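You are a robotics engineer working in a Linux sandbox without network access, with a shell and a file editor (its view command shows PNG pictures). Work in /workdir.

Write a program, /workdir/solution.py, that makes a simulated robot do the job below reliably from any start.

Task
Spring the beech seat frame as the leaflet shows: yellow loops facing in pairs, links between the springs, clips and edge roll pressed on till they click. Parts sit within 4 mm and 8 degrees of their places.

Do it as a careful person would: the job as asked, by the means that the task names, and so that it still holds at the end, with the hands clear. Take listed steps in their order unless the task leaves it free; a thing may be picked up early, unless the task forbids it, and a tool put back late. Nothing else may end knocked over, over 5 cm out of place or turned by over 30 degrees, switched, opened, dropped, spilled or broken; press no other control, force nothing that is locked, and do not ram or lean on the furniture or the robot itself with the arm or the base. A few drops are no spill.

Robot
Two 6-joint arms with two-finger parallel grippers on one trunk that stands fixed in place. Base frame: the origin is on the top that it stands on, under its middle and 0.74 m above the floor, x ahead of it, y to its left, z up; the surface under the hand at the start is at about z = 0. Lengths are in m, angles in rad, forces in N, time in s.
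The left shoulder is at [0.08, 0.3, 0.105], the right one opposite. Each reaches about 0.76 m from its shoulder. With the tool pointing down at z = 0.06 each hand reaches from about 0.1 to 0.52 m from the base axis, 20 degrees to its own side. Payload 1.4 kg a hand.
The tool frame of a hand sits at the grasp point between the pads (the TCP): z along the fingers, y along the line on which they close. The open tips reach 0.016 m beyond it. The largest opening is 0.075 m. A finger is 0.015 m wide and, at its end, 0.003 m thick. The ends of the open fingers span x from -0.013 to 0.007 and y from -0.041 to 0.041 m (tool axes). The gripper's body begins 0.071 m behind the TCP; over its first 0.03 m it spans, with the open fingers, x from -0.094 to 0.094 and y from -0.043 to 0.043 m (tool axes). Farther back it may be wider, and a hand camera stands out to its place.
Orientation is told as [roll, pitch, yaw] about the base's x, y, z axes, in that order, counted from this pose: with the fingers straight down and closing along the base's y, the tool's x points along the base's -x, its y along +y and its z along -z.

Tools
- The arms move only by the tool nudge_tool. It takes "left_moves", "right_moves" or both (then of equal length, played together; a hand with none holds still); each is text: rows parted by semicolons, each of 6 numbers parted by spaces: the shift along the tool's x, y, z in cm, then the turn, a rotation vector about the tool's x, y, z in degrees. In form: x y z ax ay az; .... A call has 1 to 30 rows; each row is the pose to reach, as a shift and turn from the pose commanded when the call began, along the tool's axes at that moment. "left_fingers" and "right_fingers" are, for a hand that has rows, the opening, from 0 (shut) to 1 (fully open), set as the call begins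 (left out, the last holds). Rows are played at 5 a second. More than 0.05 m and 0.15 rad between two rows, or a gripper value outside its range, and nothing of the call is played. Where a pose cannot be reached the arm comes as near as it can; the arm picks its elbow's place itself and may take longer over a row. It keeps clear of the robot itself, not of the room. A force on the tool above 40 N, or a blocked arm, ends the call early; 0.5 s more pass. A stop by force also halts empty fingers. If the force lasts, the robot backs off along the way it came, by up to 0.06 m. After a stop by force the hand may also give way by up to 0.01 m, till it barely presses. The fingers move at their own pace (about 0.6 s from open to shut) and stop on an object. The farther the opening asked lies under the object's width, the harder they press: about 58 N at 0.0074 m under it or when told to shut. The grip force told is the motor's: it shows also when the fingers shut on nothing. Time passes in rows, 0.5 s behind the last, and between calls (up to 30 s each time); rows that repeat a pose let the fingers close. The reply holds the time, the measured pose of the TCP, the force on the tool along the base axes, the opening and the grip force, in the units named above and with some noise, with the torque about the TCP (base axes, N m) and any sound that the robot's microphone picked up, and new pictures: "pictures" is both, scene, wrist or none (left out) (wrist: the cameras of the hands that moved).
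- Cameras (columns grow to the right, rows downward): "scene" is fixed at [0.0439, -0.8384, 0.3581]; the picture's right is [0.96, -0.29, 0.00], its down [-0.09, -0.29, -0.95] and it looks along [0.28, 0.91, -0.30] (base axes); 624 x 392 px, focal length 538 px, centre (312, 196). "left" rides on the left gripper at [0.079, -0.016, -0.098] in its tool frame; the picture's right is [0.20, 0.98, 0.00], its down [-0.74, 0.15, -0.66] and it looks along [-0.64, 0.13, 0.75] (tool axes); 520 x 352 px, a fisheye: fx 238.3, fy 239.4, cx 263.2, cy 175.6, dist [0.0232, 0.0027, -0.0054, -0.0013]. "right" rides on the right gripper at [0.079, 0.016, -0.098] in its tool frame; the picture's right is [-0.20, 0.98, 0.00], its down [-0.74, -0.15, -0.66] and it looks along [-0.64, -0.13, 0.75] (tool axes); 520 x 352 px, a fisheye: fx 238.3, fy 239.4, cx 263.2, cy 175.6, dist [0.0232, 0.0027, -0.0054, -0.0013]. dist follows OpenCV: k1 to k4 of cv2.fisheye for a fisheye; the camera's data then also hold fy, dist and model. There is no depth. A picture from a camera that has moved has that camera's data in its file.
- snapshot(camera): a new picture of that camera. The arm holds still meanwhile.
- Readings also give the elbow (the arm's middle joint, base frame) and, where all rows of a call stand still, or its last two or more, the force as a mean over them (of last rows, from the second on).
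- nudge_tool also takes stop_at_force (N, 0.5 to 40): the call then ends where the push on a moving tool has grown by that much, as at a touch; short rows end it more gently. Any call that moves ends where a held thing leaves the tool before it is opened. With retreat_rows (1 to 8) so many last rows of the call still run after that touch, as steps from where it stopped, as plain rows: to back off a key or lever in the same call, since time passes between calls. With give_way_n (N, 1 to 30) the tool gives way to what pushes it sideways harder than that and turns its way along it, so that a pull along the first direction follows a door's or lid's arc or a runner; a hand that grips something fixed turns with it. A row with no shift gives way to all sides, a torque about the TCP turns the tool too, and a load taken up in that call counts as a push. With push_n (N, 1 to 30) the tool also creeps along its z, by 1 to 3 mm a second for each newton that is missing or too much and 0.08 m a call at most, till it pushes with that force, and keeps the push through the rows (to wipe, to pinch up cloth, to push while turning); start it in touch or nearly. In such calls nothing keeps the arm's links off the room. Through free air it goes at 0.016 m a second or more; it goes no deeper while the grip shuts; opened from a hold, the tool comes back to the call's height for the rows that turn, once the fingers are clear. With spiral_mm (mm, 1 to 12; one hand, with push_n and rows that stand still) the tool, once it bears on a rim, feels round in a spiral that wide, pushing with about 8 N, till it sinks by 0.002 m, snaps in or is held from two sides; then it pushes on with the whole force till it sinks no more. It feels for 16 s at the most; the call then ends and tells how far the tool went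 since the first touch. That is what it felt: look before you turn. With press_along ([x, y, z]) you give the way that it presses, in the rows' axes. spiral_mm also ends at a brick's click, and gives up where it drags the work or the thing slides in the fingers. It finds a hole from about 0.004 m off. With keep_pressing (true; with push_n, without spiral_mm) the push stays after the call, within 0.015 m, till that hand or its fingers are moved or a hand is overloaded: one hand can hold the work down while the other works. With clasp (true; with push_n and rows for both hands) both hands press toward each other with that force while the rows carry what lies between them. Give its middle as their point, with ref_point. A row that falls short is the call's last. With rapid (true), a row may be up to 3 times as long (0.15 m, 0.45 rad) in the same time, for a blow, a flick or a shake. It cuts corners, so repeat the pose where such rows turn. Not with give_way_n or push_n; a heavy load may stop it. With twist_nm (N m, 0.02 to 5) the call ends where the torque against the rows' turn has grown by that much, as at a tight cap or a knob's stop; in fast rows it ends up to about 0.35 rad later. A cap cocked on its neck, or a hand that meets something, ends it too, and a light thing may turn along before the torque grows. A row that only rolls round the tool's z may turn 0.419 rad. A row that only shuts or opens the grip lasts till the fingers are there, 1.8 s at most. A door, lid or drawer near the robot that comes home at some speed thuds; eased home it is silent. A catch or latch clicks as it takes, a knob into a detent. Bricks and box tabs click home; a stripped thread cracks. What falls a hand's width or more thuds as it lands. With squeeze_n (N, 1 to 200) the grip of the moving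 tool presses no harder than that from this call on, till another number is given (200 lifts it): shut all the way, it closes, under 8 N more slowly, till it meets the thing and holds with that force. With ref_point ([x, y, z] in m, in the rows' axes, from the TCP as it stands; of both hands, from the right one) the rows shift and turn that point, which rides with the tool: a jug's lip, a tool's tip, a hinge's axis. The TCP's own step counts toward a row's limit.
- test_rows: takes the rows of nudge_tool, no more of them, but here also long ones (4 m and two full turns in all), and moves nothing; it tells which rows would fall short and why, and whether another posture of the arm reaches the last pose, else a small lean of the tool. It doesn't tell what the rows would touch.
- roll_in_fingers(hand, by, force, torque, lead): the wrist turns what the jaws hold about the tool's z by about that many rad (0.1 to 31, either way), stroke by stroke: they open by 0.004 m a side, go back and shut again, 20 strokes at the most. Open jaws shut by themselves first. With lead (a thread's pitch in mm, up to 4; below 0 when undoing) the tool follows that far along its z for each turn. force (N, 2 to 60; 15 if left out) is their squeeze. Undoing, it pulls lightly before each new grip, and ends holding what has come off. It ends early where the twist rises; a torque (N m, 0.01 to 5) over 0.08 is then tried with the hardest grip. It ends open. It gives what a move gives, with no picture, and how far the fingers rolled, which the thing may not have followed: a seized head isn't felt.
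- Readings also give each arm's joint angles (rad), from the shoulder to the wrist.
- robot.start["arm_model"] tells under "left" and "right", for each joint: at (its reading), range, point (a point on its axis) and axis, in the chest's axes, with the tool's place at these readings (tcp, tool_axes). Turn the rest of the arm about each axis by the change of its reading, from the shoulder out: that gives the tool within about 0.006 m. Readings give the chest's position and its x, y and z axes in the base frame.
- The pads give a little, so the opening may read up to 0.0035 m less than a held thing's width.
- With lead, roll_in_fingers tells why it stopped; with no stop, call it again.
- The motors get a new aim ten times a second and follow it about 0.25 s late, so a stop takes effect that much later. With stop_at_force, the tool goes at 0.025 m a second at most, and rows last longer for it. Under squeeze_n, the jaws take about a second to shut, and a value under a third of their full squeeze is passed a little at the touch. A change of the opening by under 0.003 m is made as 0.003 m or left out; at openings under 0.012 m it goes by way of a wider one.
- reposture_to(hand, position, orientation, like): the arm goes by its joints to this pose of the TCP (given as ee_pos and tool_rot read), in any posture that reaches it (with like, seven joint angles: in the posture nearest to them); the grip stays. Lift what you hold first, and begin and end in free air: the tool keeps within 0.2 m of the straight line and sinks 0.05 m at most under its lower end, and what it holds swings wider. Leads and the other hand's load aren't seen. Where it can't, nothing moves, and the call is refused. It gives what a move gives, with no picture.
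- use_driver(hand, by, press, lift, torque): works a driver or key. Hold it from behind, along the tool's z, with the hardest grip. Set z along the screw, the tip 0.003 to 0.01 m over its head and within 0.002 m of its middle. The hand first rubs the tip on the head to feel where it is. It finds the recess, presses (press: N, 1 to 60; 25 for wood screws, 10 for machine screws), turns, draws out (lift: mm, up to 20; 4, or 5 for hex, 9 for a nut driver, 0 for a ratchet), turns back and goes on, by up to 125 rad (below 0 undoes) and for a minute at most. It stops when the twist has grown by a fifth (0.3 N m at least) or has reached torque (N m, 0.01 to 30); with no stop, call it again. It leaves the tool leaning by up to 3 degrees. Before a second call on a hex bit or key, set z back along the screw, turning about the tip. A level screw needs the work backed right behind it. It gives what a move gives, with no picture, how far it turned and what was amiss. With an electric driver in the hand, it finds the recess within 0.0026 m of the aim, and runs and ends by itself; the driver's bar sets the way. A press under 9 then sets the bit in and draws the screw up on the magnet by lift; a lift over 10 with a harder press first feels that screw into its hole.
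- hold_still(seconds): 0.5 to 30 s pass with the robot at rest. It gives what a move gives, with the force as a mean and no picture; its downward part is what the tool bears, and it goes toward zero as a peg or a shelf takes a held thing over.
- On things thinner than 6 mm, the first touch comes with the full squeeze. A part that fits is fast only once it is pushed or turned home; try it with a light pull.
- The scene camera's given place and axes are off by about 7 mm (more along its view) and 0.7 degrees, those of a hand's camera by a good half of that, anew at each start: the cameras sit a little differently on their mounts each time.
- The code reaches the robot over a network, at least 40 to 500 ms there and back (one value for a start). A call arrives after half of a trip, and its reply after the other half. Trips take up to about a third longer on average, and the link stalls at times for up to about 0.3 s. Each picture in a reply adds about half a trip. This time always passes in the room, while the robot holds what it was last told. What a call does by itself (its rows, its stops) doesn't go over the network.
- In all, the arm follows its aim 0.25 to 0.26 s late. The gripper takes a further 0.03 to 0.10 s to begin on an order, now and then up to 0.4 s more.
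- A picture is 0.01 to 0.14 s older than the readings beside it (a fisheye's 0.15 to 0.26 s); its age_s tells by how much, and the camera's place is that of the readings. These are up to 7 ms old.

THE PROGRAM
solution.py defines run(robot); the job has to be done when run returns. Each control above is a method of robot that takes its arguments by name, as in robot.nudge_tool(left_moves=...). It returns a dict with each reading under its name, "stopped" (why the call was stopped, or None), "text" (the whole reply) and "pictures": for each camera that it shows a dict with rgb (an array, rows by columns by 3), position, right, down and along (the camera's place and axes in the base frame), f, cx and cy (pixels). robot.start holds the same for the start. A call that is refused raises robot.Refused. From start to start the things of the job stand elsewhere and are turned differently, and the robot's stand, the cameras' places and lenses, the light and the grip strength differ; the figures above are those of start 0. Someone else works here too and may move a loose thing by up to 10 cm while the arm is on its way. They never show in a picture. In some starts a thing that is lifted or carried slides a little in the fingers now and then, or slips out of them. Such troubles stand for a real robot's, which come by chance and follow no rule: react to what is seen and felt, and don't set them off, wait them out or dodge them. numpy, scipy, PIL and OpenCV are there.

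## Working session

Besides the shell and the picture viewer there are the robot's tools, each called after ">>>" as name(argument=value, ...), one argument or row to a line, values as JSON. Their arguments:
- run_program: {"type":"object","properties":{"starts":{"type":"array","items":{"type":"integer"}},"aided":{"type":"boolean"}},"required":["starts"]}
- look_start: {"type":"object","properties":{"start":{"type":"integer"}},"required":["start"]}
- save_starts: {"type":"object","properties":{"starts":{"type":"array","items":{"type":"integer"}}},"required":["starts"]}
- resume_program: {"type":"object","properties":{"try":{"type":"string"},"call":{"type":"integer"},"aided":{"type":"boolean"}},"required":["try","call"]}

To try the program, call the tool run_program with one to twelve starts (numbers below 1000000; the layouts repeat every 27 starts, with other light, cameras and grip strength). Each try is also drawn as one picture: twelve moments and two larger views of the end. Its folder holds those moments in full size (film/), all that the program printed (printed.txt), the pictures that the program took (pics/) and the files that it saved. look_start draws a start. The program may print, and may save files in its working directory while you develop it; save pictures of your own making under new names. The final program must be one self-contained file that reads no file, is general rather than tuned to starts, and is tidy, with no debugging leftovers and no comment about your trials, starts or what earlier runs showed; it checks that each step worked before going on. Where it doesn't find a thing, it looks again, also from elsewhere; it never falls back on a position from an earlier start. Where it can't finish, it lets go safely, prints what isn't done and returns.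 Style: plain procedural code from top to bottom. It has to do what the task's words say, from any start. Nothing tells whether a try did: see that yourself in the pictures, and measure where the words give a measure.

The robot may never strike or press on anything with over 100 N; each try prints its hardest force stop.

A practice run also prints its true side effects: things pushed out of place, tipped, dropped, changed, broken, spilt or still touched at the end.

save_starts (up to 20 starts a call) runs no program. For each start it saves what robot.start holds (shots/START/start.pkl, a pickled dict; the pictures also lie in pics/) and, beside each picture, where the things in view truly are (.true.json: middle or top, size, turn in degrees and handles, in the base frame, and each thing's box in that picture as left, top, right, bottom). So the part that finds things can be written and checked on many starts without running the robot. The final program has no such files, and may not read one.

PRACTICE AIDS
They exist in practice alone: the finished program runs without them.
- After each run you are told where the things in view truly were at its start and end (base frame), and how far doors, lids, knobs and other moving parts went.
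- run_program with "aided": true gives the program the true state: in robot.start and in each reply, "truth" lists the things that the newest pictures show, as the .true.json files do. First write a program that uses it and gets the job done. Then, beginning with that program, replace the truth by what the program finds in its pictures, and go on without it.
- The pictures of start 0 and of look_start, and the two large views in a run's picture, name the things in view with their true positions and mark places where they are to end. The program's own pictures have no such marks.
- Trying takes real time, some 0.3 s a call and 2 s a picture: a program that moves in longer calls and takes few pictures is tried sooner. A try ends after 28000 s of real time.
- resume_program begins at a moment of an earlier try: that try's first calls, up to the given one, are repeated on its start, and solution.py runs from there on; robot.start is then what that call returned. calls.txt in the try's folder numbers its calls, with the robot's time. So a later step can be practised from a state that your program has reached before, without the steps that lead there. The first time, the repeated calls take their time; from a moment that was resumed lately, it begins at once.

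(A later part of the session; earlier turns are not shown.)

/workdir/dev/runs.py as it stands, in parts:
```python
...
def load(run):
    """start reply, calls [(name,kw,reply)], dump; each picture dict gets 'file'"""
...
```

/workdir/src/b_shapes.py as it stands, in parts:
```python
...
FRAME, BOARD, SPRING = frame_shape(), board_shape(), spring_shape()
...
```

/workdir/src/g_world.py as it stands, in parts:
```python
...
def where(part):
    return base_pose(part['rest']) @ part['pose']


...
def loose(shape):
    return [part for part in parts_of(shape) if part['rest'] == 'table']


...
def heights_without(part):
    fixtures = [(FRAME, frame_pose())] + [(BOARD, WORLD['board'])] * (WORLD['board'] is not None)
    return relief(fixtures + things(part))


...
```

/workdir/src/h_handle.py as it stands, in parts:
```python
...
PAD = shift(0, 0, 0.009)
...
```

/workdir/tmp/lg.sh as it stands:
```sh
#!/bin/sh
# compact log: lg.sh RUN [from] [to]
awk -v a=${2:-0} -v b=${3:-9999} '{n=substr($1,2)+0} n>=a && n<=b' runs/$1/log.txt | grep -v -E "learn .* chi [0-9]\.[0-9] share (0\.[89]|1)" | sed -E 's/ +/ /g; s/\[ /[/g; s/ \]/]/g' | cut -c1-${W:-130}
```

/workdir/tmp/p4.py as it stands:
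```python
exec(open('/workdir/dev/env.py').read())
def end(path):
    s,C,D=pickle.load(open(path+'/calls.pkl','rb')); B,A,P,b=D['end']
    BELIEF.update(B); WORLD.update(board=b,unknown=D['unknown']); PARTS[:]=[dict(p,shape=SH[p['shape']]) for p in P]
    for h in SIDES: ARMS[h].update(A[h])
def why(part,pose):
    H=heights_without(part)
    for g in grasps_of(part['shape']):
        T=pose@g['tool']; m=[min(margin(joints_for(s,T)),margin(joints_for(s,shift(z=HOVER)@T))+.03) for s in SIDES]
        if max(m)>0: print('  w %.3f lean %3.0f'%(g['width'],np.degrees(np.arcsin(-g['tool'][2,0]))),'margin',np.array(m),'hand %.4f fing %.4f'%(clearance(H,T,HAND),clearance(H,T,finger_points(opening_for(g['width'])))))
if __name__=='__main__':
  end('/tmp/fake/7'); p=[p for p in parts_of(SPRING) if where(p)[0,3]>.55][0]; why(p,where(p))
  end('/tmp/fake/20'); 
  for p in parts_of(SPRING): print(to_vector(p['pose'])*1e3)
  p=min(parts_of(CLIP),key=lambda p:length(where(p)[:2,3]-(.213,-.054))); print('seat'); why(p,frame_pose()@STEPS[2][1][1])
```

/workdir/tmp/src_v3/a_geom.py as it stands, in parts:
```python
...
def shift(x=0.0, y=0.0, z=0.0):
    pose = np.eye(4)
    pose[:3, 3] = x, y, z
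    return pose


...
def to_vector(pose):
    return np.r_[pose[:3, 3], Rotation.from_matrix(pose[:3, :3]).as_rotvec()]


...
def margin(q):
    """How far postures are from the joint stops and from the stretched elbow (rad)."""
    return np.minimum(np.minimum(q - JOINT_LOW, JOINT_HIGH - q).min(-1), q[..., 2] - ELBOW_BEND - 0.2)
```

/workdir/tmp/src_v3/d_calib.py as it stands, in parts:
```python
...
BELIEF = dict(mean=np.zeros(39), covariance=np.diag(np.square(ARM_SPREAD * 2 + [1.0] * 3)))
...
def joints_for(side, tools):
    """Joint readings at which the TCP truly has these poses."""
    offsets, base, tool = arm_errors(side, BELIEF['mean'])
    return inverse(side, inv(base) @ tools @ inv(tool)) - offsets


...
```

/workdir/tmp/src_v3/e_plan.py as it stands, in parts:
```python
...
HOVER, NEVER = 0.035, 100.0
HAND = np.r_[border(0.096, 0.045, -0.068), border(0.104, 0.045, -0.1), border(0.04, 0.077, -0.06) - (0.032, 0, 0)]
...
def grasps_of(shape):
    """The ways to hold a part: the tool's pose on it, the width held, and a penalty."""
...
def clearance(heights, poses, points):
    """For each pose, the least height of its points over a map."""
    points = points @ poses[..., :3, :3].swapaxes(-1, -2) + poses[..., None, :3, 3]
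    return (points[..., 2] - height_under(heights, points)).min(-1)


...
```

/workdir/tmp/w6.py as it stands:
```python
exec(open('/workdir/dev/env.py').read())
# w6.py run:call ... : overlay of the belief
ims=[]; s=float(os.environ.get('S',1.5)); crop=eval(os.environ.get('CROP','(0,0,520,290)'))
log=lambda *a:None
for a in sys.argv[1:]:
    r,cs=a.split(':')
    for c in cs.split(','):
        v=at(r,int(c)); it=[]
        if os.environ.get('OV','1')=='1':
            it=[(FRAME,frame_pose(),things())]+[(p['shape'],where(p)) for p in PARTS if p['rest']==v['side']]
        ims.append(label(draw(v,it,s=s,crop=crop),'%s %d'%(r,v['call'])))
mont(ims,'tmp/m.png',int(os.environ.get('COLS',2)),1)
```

View /workdir/tmp/m.png

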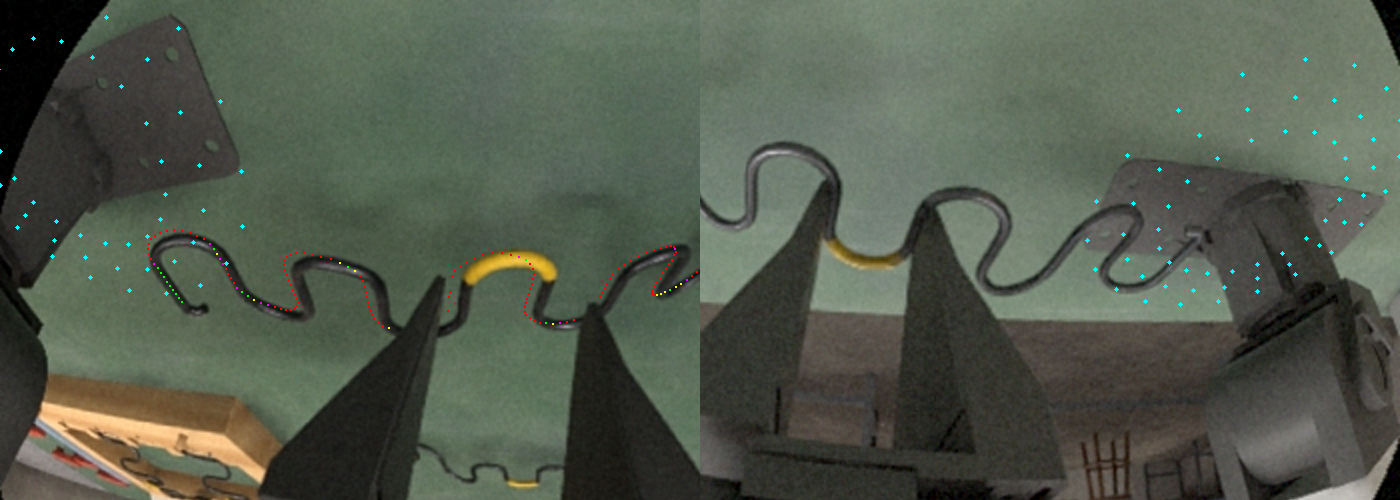

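```bash
cd /workdir
cat > tmp/p5.py <<'E'
exec(open('/workdir/tmp/p4.py').read().split("if __name__")[0])
end('runs/024_start30')
p=loose(SPRING)[0]; print(to_vector(where(p))*1e3); H=heights_without(p)
for g in grasps_of(SPRING):
    T=where(p)@g['tool']; q=joints_for('left',T); m=min(margin(q),margin(joints_for('left',shift(z=HOVER)@T))+.03)
    c=clearance(H,T,HAND)
    if m>-0.05 or c>0 and m>-.2: print('at',(g['tool']@PAD)[1,3].round(3),'flip',g['tool'][1,1].round(),'lean %3.0f'%np.degrees(np.arcsin(-g['tool'][2,0])),'m %.2f'%m,q,'hand %.3f'%c)
print(BELIEF['mean'][:18]*1e3)
E
python3 tmp/p5.py | awk 'NR%2==1' | head -40
```

```text
[147.98 336.88   0.     0.     0.   -15.88]
at 0.0 flip 1.0 lean -35 m 0.22 [-0.16  0.21  2.32  1.19  1.67 -0.19] hand -0.043
at 0.0 flip 1.0 lean -25 m 0.27 [-0.18  0.01  2.4   1.13  1.66 -0.22] hand -0.479
at 0.0 flip 1.0 lean -15 m 0.32 [-0.2  -0.19  2.48  1.08  1.63 -0.25] hand -0.487
at 0.0 flip 1.0 lean  -5 m 0.36 [-0.24 -0.4   2.56  1.04  1.6  -0.3 ] hand -0.501
at 0.0 flip 1.0 lean   5 m 0.39 [-0.31 -0.63  2.63  1.03  1.55 -0.36] hand -0.514
at 0.0 flip 1.0 lean  15 m 0.36 [-0.41 -0.86  2.69  1.04  1.48 -0.46] hand -0.532
at 0.0 flip 1.0 lean  25 m 0.31 [-0.6  -1.08  2.74  1.08  1.34 -0.62] hand -0.552
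at 0.0 flip 1.0 lean  35 m 0.28 [-1.02 -1.22  2.77  1.2   1.08 -0.99] hand -0.573
at 0.0 flip 1.0 lean  45 m -0.01 [-1.72 -1.03  2.8   1.46  0.82 -1.83] hand -0.594
at -0.0 flip -1.0 lean -35 m 0.06 [-2.46 -0.61  2.89  1.29  1.22  0.54] hand -0.574
at -0.0 flip -1.0 lean -25 m 0.03 [-2.13 -0.91  2.85  1.39  1.23  0.91] hand -0.553
at -0.0 flip -1.0 lean -15 m 0.08 [-1.53 -1.1   2.8   1.38  1.34  1.56] hand -0.534
at -0.024 flip 1.0 lean -40 m 0.19 [-0.05  0.29  2.29  1.23  1.61 -0.09] hand -0.032
at -0.024 flip 1.0 lean -30 m 0.24 [-0.05  0.1   2.37  1.16  1.6  -0.1 ] hand -0.468
at -0.024 flip 1.0 lean -20 m 0.29 [-0.06 -0.1   2.45  1.11  1.6  -0.11] hand -0.477
at -0.024 flip 1.0 lean -10 m 0.33 [-0.07 -0.31  2.53  1.07  1.59 -0.13] hand -0.493
at -0.024 flip 1.0 lean  -0 m 0.37 [-0.09 -0.54  2.61  1.04  1.58 -0.15] hand -0.506
at -0.024 flip 1.0 lean  10 m 0.38 [-0.12 -0.78  2.67  1.05  1.56 -0.17] hand -0.523
at -0.024 flip 1.0 lean  20 m 0.33 [-0.17 -1.04  2.73  1.08  1.52 -0.22] hand -0.542
at -0.024 flip 1.0 lean  30 m 0.23 [-0.31 -1.3   2.77  1.14  1.43 -0.33] hand -0.562
at -0.024 flip 1.0 lean  40 m 0.08 [-0.97 -1.45  2.79  1.33  1.03 -0.91] hand -0.583
at 0.024 flip 1.0 lean -40 m 0.20 [-0.26  0.31  2.26  1.22  1.75 -0.25] hand -0.032
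at 0.024 flip 1.0 lean -30 m 0.26 [-0.28  0.13  2.34  1.15  1.72 -0.3 ] hand -0.468
at 0.024 flip 1.0 lean -20 m 0.31 [-0.31 -0.07  2.42  1.09  1.69 -0.35] hand -0.483
at 0.024 flip 1.0 lean -10 m 0.36 [-0.36 -0.27  2.5   1.04  1.64 -0.41] hand -0.497
at 0.024 flip 1.0 lean  -0 m 0.40 [-0.44 -0.47  2.57  1.01  1.58 -0.49] hand -0.506
at 0.024 flip 1.0 lean  10 m 0.42 [-0.55 -0.68  2.64  1.    1.49 -0.6 ] hand -0.523
at 0.024 flip 1.0 lean  20 m 0.36 [-0.73 -0.87  2.69  1.02  1.36 -0.76] hand -0.542
at 0.024 flip 1.0 lean  30 m 0.32 [-1.02 -1.    2.74  1.08  1.15 -1.01] hand -0.562
at 0.024 flip 1.0 lean  40 m 0.24 [-1.43 -0.99  2.77  1.21  0.91 -1.45] hand -0.583
at 0.024 flip -1.0 lean -40 m 0.20 [-2.31 -0.39  2.86  1.12  1.1   0.66] hand -0.585
at 0.024 flip -1.0 lean -30 m 0.18 [-2.09 -0.68  2.84  1.2   1.15  0.93] hand -0.564
at 0.024 flip -1.0 lean -20 m 0.19 [-1.75 -0.88  2.8   1.23  1.26  1.32] hand -0.543
at 0.024 flip -1.0 lean -10 m 0.20 [-1.33 -0.93  2.76  1.23  1.43  1.76] hand -0.527
[ 12.61  15.39  -1.32  38.07  -5.11  50.97   2.09   0.74  -5.18   1.74 -22.21   0.65  -0.87   0.95  -1.99   0.69   0.03  -1.92]
```

```bash
cd /workdir && W=150 tmp/lg.sh 024_start26 185 225 | grep -E "=====|relocate|track|FAILED" | head -24; S=1.5 OV=0 COLS=2 python3 tmp/w6.py 024_start26:200,204; python3 -c "
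import json
for s in range(30):
    d=json.load(open(f'/workdir/shots/{s}/pics/000_scene.true.json'))['things']; y=[t['yaw'] for t in d if t['name']=='spring clip']
    if len(set(y))>1: print(s,y)
"
```

```text
[187] track board 0.76 418 1
[187] relocate 0.85 44 [0. -0. -0.1 0.1 1.9 -2.1]
[199] ===== clip right cost 0.7 True width 0.016 lean -10 at [-0. 0.] [0.243 -0.295 0.368] [-0.093 -0.1103] 
[203] track board 0.84 437 2
[203] relocate 0.11 6 [-0.1 -0.3 0. 0.7 -0.2 -1.]
[203] GRIP FAILED
[203] ===== clip right cost 1.0 True width 0.032 lean 15 at [0. 0.] [0.24 -0.295 0.367] [-0.093 -0.1103] 
[205] track board 0.68 270 2
[205] relocate 0.12 7 [0.1 -0.1 0.1 0.2 0. -0.1]
[205] GRIP FAILED
[205] ===== clip right cost 0.7 True width 0.016 lean -10 at [-0. 0.] [0.206 -0.358 0.368] [-0.093 -0.1103] 
[208] track board 0.86 322 2
[208] relocate 0.98 52 [0. -0.1 -0.1 -1.1 0.1 -1.7]
[223] ===== clip right cost 0.7 True width 0.032 lean -5 at [0. 0.] [0.187 -0.315 0.37] [0.093 -0.1103] 
26 [-69.0, -69.0, -69.0, -69.0, -69.0, -50.0, -69.0]
```

View /workdir/tmp/m.png

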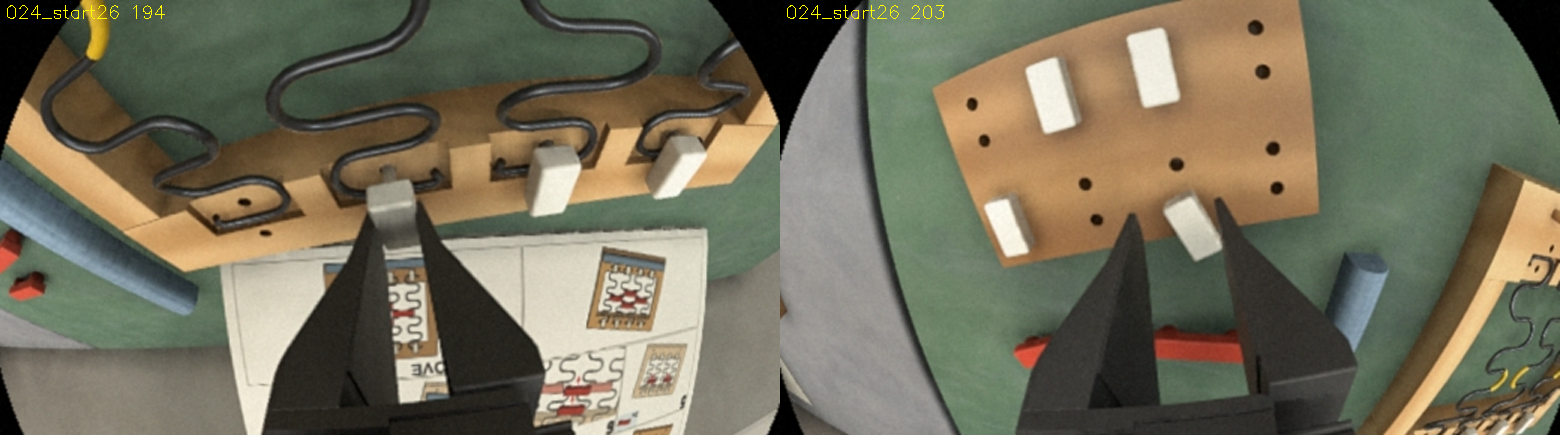

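```bash
cd /workdir && awk '/===== clip/{n++} n>=1&&n<=3' runs/024_start22/log.txt | grep -v learn | sed -E 's/ +/ /g' | cut -c1-150 | head -42; echo; grep -B4 -A3 SLID runs/024_start31/log.txt | grep -v learn | cut -c1-190; echo;  grep -h -B3 "SEARCH [fb]" runs/024_start{22,36}/log.txt | cut -c1-100
```

```text
[102] ===== clip left cost 1.9 True width 0.032 lean 25 at [0. 0.] [ 0.268 -0.195 0.19 ] [-0.031 0.1103] 
[104] track board 0.78 613 1
[104] relocate 0.89 54 [-0.1 -0.2 -0.1 1.7 -0.3 -0.7]
[106] GRIP clip left off [-0.5 -0.2 0.7 -1.1 -1.3 -0.9] width 0.0308
[109] held (0.89, 56, [1.5, 0.2, 0.1, -1.8, 3.0, 1.7])
[109] ALIGN depth -29.0 [ 1.4 0.6 43. 6.8 -0.8 2.2] [0. 0.]
[111] held (0.91, 42, [1.0, 0.1, 0.5, 0.2, 9.5, -0.0])
[111] ALIGN depth 5.2 [-0.2 -0.3 8.8 6.5 1.4 4.2] [0. 0.]
[113] TEXT ['heard: snap'] None
[113] PRESS 22 [0.98, -0.76, 20.38] z 49.9
[116] ===== clip left cost 1.8 True width 0.032 lean 25 at [0. 0.] [ 0.214 -0.206 0.192] [0.031 0.1103] 
[120] track board 0.8 527 1
[120] relocate 0.75 44 [-0. -0.1 -0.1 0.4 -0.9 -0.2]
[122] GRIP clip left off [-0.4 0.6 -1.6 -0.5 -2.8 0.7] width 0.031
[125] held (0.93, 56, [-0.0, 0.2, 0.1, -1.4, 3.4, 0.9])
[125] ALIGN depth -35.4 [ 1. -1.5 49.4 5.5 -8.2 -0.7] [0. 0.]
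[127] held (0.93, 39, [-0.3, 0.0, 0.2, 0.6, 7.3, -0.7])
[127] ALIGN depth 8.4 [-0.6 -1.2 5.6 8.3 4.9 1.3] [0. 0.]
[129] TEXT ['heard: snap'] None
[129] PRESS 22 [-0.7, 0.85, 21.18] z 46.4
[132] ===== clip left cost 1.5 True width 0.032 lean 15 at [0. 0.] [ 0.261 -0.15 0.194] [-0.093 0.1103] 
[136] track board 0.84 401 0
[136] relocate 1.0 60 [ 0.1 -0. -0.1 0.5 0.7 1. ]
[138] GRIP clip left off [-1.1 -0.4 -0.4 -1.4 -4.9 2.7] width 0.031
[141] held (0.85, 45, [0.4, -0.1, 0.2, -0.3, 5.9, 0.9])
[141] ALIGN depth -29.9 [ 1.2 -1.6 43.9 12.4 3.3 3. ] [0. 0.]
[143] held (0.98, 40, [0.4, -0.0, 0.3, 0.1, 4.3, -0.1])
[143] ALIGN depth 7.1 [ 0. -0.5 6.9 -0.3 1.7 0.3] [0. 0.]
[145] TEXT ['heard: snap'] None
[145] PRESS 22 [1.32, 0.42, 19.82] z 48.9
[146] TEXT ['heard: pop'] None

[138] held (0.95, 36, [1.0, 0.0, 0.2, 0.2, -0.8, -0.1])
[138] ALIGN depth -27.5 [-0.2 -1.3 41.5 -8.3 -5.6  7.4] [0. 0.]
[140] held (0.53, 20, [0.9, -0.0, 0.1, 0.2, 1.0, -0.3]) (1.0, 37, [-3.2, -0.0, 5.3, 1.2, 30.4, -1.9])
[140] SLID
[140] ALIGN depth 13.5 [ 0.2 -2.7  0.5 35.4  4.3 -2.3] [0. 0.]
[143] ===== clip left cost 0.0 True width 0.016 lean -0 at [-0.  0.] [ 0.289  0.029 -1.624] [0.031  0.1103] 

[343] TEXT ['heard: snap'] None
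[343] PRESS 29 [-0.89, 1.84, 26.81] z 43.9
[351] no frame 0.61 286
[351] SEARCH frame [0.366  0.1185]
[353] no frame 0.55 265
[355] learn left chi 2.6 share 0.90 415
[355] no frame 0.6 277
[355] SEARCH frame [0.3657 0.1189]
[357] no frame 0.55 261
[359] learn left chi 3.7 share 0.92 429
[359] no frame 0.62 286
[359] SEARCH frame [0.3655 0.1192]
[361] learn left chi 3.7 share 0.64 286
[361] no frame 0.62 275
[361] SEARCH frame [0.3654 0.1189]
--
[115] relocate 0.89 115 [-0.1 -0.3 -0.7 -1.3  7.9  0.1]
[115] ===== clip right cost 0.7 True width 0.016 lean 20 at [ 0. -0.] [ 0.314 -0.537  2.69 ] [ 0.093
[117] track board 0.14 110 10
[117] SEARCH board [ 0.2791 -0.5453]
--
[325] learn right chi 23.0 share 0.94 284
[325] relocate 0.84 336 [ -0.3   1.   -1.8 -19.9   3.6   3.9]
[327] GRIP frame right off [-0.1 -0.5  1.3  0.5  3.6 -2.6] width 0.0281
[330] SEARCH frame [ 0.3694 -0.1861]
```

```bash
cd /workdir && grep -h -o "heard: [a-z, ]*" runs/02[0-4]*/log.txt | sort | uniq -c; grep -H "pop" runs/0*/log.txt | cut -c1-100; python3 - <<'E'
import pickle,numpy as np
s,C,D=pickle.load(open('/workdir/runs/024_start22/calls.pkl','rb'))
for i in list(range(127,132))+list(range(143,149)):
    n,k,r=C[i-1]
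    if n!='snapshot': print(i,n,'fing',k.get('left_fingers'),'last',k.get('left_moves','').split(';')[-1],np.round(r['left_ee_pos'],4),np.round(r['left_tool_rot'],3),'w',r['left_grip_width'],'F',r['left_force'],r.get('heard',''))
E
S=1.3 COLS=2 python3 tmp/w6.py 024_start22:351,355
```

```text
      3 heard: pop
    232 heard: snap
runs/023_start15/log.txt:[199] TEXT ['heard: pop', 'stops so far: 1'] None
runs/024_start13/log.txt:[341] TEXT ['heard: pop'] None
runs/024_start22/log.txt:[146] TEXT ['heard: pop'] None
128 nudge_tool fing None last  0.2328 0.0061 0.5628 -0.1041 -0.2281 0.1571 [0.4783 0.0816 0.0527] [ 0.025 -0.435 -1.712] w 0.031 F [0.9, -0.5, 0.8] 
129 nudge_tool fing None last  5.2596 -4.2075 5.4968 11.6771 7.9600 -5.5487 [0.4756 0.0819 0.047 ] [ 0.008 -0.423 -1.707] w 0.031 F [-0.9, 0.1, 20.7] snap
130 nudge_tool fing None last  -4.7194 2.4531 -6.8768 -11.6771 -7.9600 5.5487 [0.4777 0.0813 0.0512] [ 0.024 -0.435 -1.712] w 0.031 F [-0.3, -0.3, 0.3] 
131 nudge_tool fing 0.5466666666666667 last  0.0000 0.0000 0.0000 0.0000 0.0000 0.0000 [0.4775 0.0809 0.0506] [ 0.024 -0.435 -1.712] w 0.0408 F [4.6, -1.2, 1.7] 
144 nudge_tool fing None last  0.1474 0.0139 0.5782 -0.0418 0.0525 0.0673 [0.4898 0.2051 0.0533] [ 0.014 -0.257 -1.71 ] w 0.031 F [3.6, -1.1, 0.7] 
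145 nudge_tool fing None last  1.9106 -3.3127 5.9611 10.9074 1.1682 -2.9047 [0.4886 0.2041 0.0488] [ 0.003 -0.255 -1.712] w 0.031 F [1.1, 0.8, 19.8] snap
146 nudge_tool fing None last  -1.9188 2.0244 -6.5099 -10.9074 -1.1682 2.9047 [0.4898 0.204  0.0541] [ 0.014 -0.257 -1.717] w 0.031 F [-6.4, 1.9, -2.4] pop
147 nudge_tool fing 0.5466666666666667 last  0.0000 0.0000 0.0000 0.0000 0.0000 0.0000 [0.49   0.2044 0.0546] [ 0.014 -0.257 -1.712] w 0.041 F [3.1, 0.5, -0.2] 
148 nudge_tool fing None last  -1.0053 0.0186 -3.6420 0.0252 -0.0512 0.1066 [0.4913 0.2058 0.0893] [ 0.016 -0.255 -1.709] w 0.041 F [-2.1, -0.6, 0.1] 
```

View /workdir/tmp/m.png

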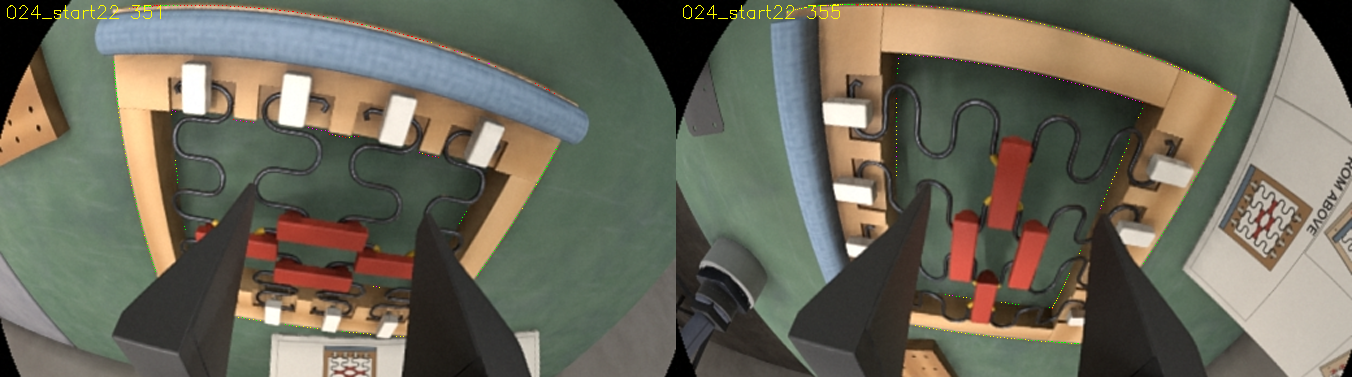

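```bash
cd /workdir && wc -l src/*.py
```

```text
  122 src/a_geom.py
  133 src/b_shapes.py
  231 src/c_sight.py
   66 src/d_calib.py
   91 src/e_plan.py
  185 src/f_move.py
  240 src/g_world.py
  193 src/h_handle.py
  199 src/z_main.py
 1460 total
```

```bash
cd /workdir && cat src/a_geom.py src/b_shapes.py
```

```text
import cv2
import numpy as np
from scipy.optimize import linear_sum_assignment
from scipy.spatial.transform import Rotation

# ---------------------------------------------------------------- poses

SIDES = ('left', 'right')
UP = np.array([0.0, 0.0, 1.0])


def shift(x=0.0, y=0.0, z=0.0):
    pose = np.eye(4)
    pose[:3, 3] = x, y, z
    return pose


def turn(axis, angle):
    """Rotation about axis 0, 1 or 2."""
    pose = np.eye(4)
    i, j = (axis + 1) % 3, (axis + 2) % 3
    pose[i, i] = pose[j, j] = np.cos(angle)
    pose[j, i] = np.sin(angle)
    pose[i, j] = -pose[j, i]
    return pose


def flat(x, y, yaw, z=0.0):
    return shift(x, y, z) @ turn(2, yaw)


def inv(pose):
    out = np.eye(4)
    out[:3, :3] = pose[:3, :3].T
    out[:3, 3] = -pose[:3, :3].T @ pose[:3, 3]
    return out


def from_vector(v):
    """Pose from a shift and a rotation vector."""
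    pose = shift(*v[:3])
    pose[:3, :3] = cv2.Rodrigues(np.array(v[3:], float))[0]
    return pose


def to_vector(pose):
    return np.r_[pose[:3, 3], Rotation.from_matrix(pose[:3, :3]).as_rotvec()]


def apply(pose, points):
    return points @ pose[:3, :3].T + pose[:3, 3]


def yaw_of(pose):
    return np.arctan2(pose[1, 0], pose[0, 0])


def wrap(angle, period=2 * np.pi):
    return (angle + period / 2) % period - period / 2


def length(v):
    return np.linalg.norm(v, axis=-1)


def unit(v):
    return v / np.maximum(length(v), 1e-12)[..., None]


# ---------------------------------------------------------------- arm kinematics

MIRROR = {'left': -1, 'right': 1}
BASE = {'left': np.array([0.06, 0.3, 0.105]), 'right': np.array([0.06, -0.3, 0.105])}
JOINT_LOW = np.array([-2.583, -1.536, 0.035, -1.536, 0.035, -2.059])
JOINT_HIGH = np.array([3.019, 2.059, 3.054, 1.536, 3.107, 2.059])
UPPER_ARM, FOREARM, ELBOW_BEND = 0.264, np.hypot(0.245, 0.06), np.arctan2(0.06, 0.245)
WRIST_TO_TCP = np.array([0.044, 0.0, 0.166])
TOOL_DOWN = np.diag([-1.0, 1.0, -1.0, 1.0])


def chain(side, q):
    """Point and axis of each joint, and the pose of the TCP."""
    m = MIRROR[side]
    steps = ((BASE[side], 2, m, q[0]), ((0.02, 0, 0), 1, 1, q[1]), ((0, 0, UPPER_ARM), 1, 1, q[2]),
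             ((-0.06, 0, 0.245), 1, 1, q[3]), ((0, 0, 0.074), 0, m, q[4] - np.pi / 2), ((0, 0, 0), 2, m, q[5]))
    pose, points, axes = np.eye(4), [], []
    for offset, axis, sign, angle in steps:
        pose = pose @ shift(*offset) @ turn(axis, sign * angle)
        points.append(pose[:3, 3])
        axes.append(sign * pose[:3, axis])
    return np.array(points), np.array(axes), pose @ shift(*WRIST_TO_TCP)


def forward(side, q):
    return chain(side, q)[2]


def jacobian(side, q):
    points, axes, tcp = chain(side, q)
    return np.c_[np.cross(axes, tcp[:3, 3] - points), axes].T


def inverse(side, tcp):
    """Joint angles for one TCP pose or a stack of them; the elbow comes out straight where the arm is too short."""
    m = MIRROR[side]
    x, y, z = np.moveaxis(tcp[..., :3, 3] - tcp[..., :3, :3] @ WRIST_TO_TCP - BASE[side], -1, 0)
    heading = np.arctan2(y, x)
    cos, sin = np.cos(heading)[..., None], np.sin(heading)[..., None]
    radial, across = cos * tcp[..., 0, :3] + sin * tcp[..., 1, :3], cos * tcp[..., 1, :3] - sin * tcp[..., 0, :3]
    pitch = np.arctan2(radial[..., 2], tcp[..., 2, 2]) % (2 * np.pi)
    out, up = np.hypot(x, y) - 0.02 - 0.074 * np.sin(pitch), z - 0.074 * np.cos(pitch)
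    bend = np.arccos(np.clip((out ** 2 + up ** 2 - UPPER_ARM ** 2 - FOREARM ** 2) / (2 * UPPER_ARM * FOREARM), -1, 1))
    shoulder = np.arctan2(out, up) - np.arctan2(FOREARM * np.sin(bend), UPPER_ARM + FOREARM * np.cos(bend))
    elbow = bend + ELBOW_BEND
    return np.stack([m * heading, shoulder, elbow, pitch - shoulder - elbow,
                     np.pi / 2 - m * np.arcsin(np.clip(across[..., 2], -1, 1)),
                     m * np.arctan2(across[..., 0], across[..., 1])], axis=-1)


def margin(q):
    """How far postures are from the joint stops and from the stretched elbow (rad)."""
    return np.minimum(np.minimum(q - JOINT_LOW, JOINT_HIGH - q).min(-1), q[..., 2] - ELBOW_BEND - 0.2)


# ---------------------------------------------------------------- shapes (m)

WIRE = 0.002
FRAME_TOP, POCKET_FLOOR, BOARD_TOP = 0.032, 0.0275, 0.020
POCKETS = (-0.093, -0.031, 0.031, 0.093)
SPRING_END, PEG_X, PEG_Y = 0.11025, 0.110, -0.146


def box(x0, x1, y0, y1, z0, z1):
    return np.array([(x, y, z) for x in (x0, x1) for y in (y0, y1) for z in (z0, z1)])


def ring(x, y, z, radius):
    angles = np.arange(20) * np.pi / 10
    return np.c_[x + radius * np.cos(angles), y + radius * np.sin(angles), np.full(20, z)]


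def rounded_box(x, y, z0, z1, radius):
    ball = np.concatenate([ring(0, 0, radius * np.sin(a), radius * np.cos(a))[::2] for a in np.linspace(-1.5, 1.5, 7)])
    core = box(radius - x, x - radius, radius - y, y - radius, z0 + radius, z1 - radius)
    return (core[:, None] + ball).reshape(-1, 3)


def border(x, y, z, count=24, middle=0.0):
    """Points round a rectangle of half sizes x and y."""
    corners = np.array([(-x, -y), (x, -y), (x, y), (-x, y), (-x, -y)]) + (0, middle)
    arc = np.r_[0, np.cumsum(length(np.diff(corners, axis=0)))]
    stops = (np.arange(count) + 0.5) * arc[-1] / count
    return np.c_[np.interp(stops, arc, corners[:, 0]), np.interp(stops, arc, corners[:, 1]), np.full(count, z)]


# A shape is made of convex 'pieces' or of a bent 'line', and may bear 'details' of other colours. Its 'marks' tell which colour shows where,
# 'key' is the point by whose colour it is first noticed, and 'period' the turn after which it looks the same.
# 'grips' lists the hand's level pose on it, the width held and a penalty; 'tips' is how low the fingers reach on it.

def frame_shape():
    """Origin on the table in the middle of the opening, x along the pocket rails, the pegs at -y."""
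    pieces = [box(s * 0.132, s * 0.160, -0.160, 0.140, 0, FRAME_TOP) for s in (-1, 1)]
    lands = np.r_[-0.16, np.add.outer(POCKETS, (-0.0235, 0.0235)).ravel(), 0.16].reshape(-1, 2)
    holes = []
    for s, outer in ((-1, 0.160), (1, 0.140)):
        pieces += [box(-0.16, 0.16, s * 0.09, s * outer, 0, POCKET_FLOOR),
                   box(-0.16, 0.16, s * 0.1138, s * outer, 0, FRAME_TOP)]
        pieces += [box(x0, x1, s * 0.09, s * 0.115, 0.02, FRAME_TOP) for x0, x1 in lands]
        holes += [(ring(x, s * (SPRING_END + y), z, 0.0032), 'hole')
                  for x in POCKETS for y, z in ((-0.01, POCKET_FLOOR), (0.01, FRAME_TOP))]
    pieces += [np.r_[ring(x, PEG_Y, FRAME_TOP, 0.004), ring(x, PEG_Y, 0.043, 0.004)] for x in (-PEG_X, PEG_X)]
    marks = dict(wood=np.r_[border(0.152, 0.142, FRAME_TOP, 32, -0.01), border(0.14, 0.098, 0.03, 32)],
                 table=np.r_[border(0.18, 0.17, 0.016, 32, -0.01), border(0.112, 0.07, 0.016)])
    return dict(name='frame', colour='wood', pieces=pieces, details=holes, marks=marks, period=2 * np.pi,
                key=('wood', (0, 0, FRAME_TOP)), area=0.006, scatter=0.07, tips=0.014,
                grips=[(flat(x, y, np.pi / 2), 0.028, 10 * abs(y + 0.01)) for x in (-0.146, 0.146) for y in (-0.055, -0.01, 0.035)])


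def board_shape():
    """The board that holds the clips: origin on the table under its middle, y along it."""
    marks = dict(wood=np.r_[border(0.05, 0.084, BOARD_TOP), border(0.002, 0.08, BOARD_TOP, 8)],
                 table=border(0.069, 0.104, 0.01))
    return dict(name='board', colour='wood', pieces=[box(-0.055, 0.055, -0.09, 0.09, 0, BOARD_TOP)], marks=marks,
                period=np.pi, key=('wood', (0, 0, BOARD_TOP)), area=0.003, scatter=0.03)


def spring_shape():
    """Origin under its middle, y along it, the yellow loop at +x."""
    pitch, radius, arm = 0.0245, 0.01225, 0.0076
    angles = np.linspace(-np.pi / 2, np.pi / 2, 14)
    line = [(-0.018, -SPRING_END)]
    for loop in range(-4, 5):
        side = 1 - 2 * (loop % 2)
        line += [(side * (arm + radius * np.cos(a)), loop * pitch + radius * np.sin(a)) for a in angles]
    line = np.array(line + [(-0.018, SPRING_END)])
    arc = np.r_[0, np.cumsum(length(np.diff(line, axis=0)))]
    x, y = (np.interp(np.linspace(0, arc[-1], 200), arc, column) for column in line.T)
    line = np.c_[x, y, np.interp(np.abs(y), (0.041, 0.049, 0.0735, 0.086), (0.0186, 0.0168, 0.0059, WIRE))]
    marks = dict(wire=line[::3], yellow=line[96:104], table=line[::11] * (-1, 1, 1) * (0.4, 1, 1))
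    return dict(name='spring', colour='wire', line=line, marks=marks, period=2 * np.pi,
                key=('yellow', (0.016, 0, 0.0186)), area=0.00003, scatter=0.002,
                count=4, grips=[(shift(0, y), 0.0285, 40 * abs(y)) for y in (0, -pitch, pitch)], tips=0.010, entry=0.0045, clicks=False)


def clip_shape():
    """Origin in the middle of its body's underside, x along it."""
    pins = [np.r_[ring(x, 0, 0.001, 0.0027), ring(x, 0, -0.011, 0.0027), ring(x, 0, -0.014, 0.0012)] for x in (-0.01, 0.01)]
    return dict(name='clip', colour='white', pieces=[rounded_box(0.016, 0.008, 0, 0.012, 0.0018)] + pins, period=np.pi,
                count=8, grips=[(shift(), 0.016, 0), (turn(2, np.pi / 2), 0.032, 0.3)], tips=0.003, entry=0.014, clicks=True)


def link_shape():
    """Origin under its middle, x along it."""
    feet = [np.r_[ring(x, 0, 0.01, 0.008), ring(x, 0, 0.003, 0.008), ring(x, 0, 0, 0.006)] for x in (-0.0226, 0.0226)]
    marks = dict(red=border(0.028, 0.005, 0.017, 16), table=border(0.042, 0.02, 0.01))
    return dict(name='link', colour='red', pieces=[rounded_box(0.032, 0.009, 0.0088, 0.019, 0.002)] + feet, marks=marks,
                period=np.pi, key=('red', (0, 0, 0.015)), area=0.0004, scatter=0.008,
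                count=4, grips=[(shift(), 0.018, 0), (turn(2, np.pi / 2), 0.064, 0.8)], tips=0.0105, entry=0.0088, clicks=False)


def roll_shape():
    """Origin in the middle of its underside, x along it."""
    arc = np.linspace(0, np.pi, 13)
    profile = [(-0.0124, 0), (0.0124, 0), *zip(0.0124 * np.cos(arc), 0.016 + 0.009 * np.sin(arc))]
    marks = dict(blue=np.r_[border(0.148, 0.006, 0.015), [(-0.15, 0, 0.015), (0.15, 0, 0.015)] * 3],
                 table=np.r_[border(0.17, 0.027, 0.012), [(-0.168, 0, 0.012), (0.168, 0, 0.012)] * 3])
    return dict(name='edge roll', colour='blue', pieces=[np.array([(x, y, z) for x in (-0.155, 0.155) for y, z in profile])],
                marks=marks, period=np.pi, key=('blue', (0, 0, 0.015)), area=0.0015, scatter=0.04,
                count=1, grips=[(shift(x), 0.025, 80 * abs(x)) for x in (0, -0.035, 0.035, -0.07, 0.07)], tips=0.005, entry=0.012, clicks=True)


FINGER = 1e-3 * np.array([(15.8, 6.3, 0.2, 2.8, -3.6, 0.1), (4.6, 6.3, 0.2, 4.7, -14.2, 0.1), (-9.5, 6.3, 0.8, 7.2, -26.8, 0.7),
                          (-53.2, 6.3, 3.6, 25.2, -58.7, 2.8), (-64.0, 6.3, 4.5, 25.5, -63.0, 4.5)])
GRIPPER_BODY = dict(pieces=[box(-0.07, 0.007, -0.075, 0.075, -0.095, -0.0635)])


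def finger_shape(width, sections=FINGER):
    """Both fingers in the tool's axes, from their three-cornered sections."""
    slices = [[np.array([(x, side * (width / 2 + y), z) for x, y in ((front, inner), (front, outer), (back, heel))])
               for z, front, inner, outer, back, heel in sections] for side in (-1, 1)]
    return dict(colour='dark', pieces=[np.r_[a, b] for finger in slices for a, b in zip(finger, finger[1:])])


FRAME, BOARD, SPRING = frame_shape(), board_shape(), spring_shape()
CLIP, LINK, ROLL = clip_shape(), link_shape(), roll_shape()

SLOTS = [shift(x, y, BOARD_TOP) for x in (-0.028, 0.028) for y in (-0.069, -0.023, 0.023, 0.069)]

# The leaflet's steps: which kind of part goes to which poses on the frame.
STEPS = [(SPRING, [flat(x, 0, 0, POCKET_FLOOR) for x in POCKETS[::2]]),
         (SPRING, [flat(x, 0, np.pi, POCKET_FLOOR) for x in POCKETS[1::2]]),
         (CLIP, [flat(x, y, np.pi / 2, FRAME_TOP) for x in POCKETS for y in (-SPRING_END, SPRING_END)]),
         (LINK, [shift(x, 0, 0.0393) for x in (-0.062, 0.062)]),
         (LINK, [shift(0, y, 0.0393) for y in (-0.0245, 0.0245)]),
         (ROLL, [shift(0, PEG_Y, FRAME_TOP)])]
```

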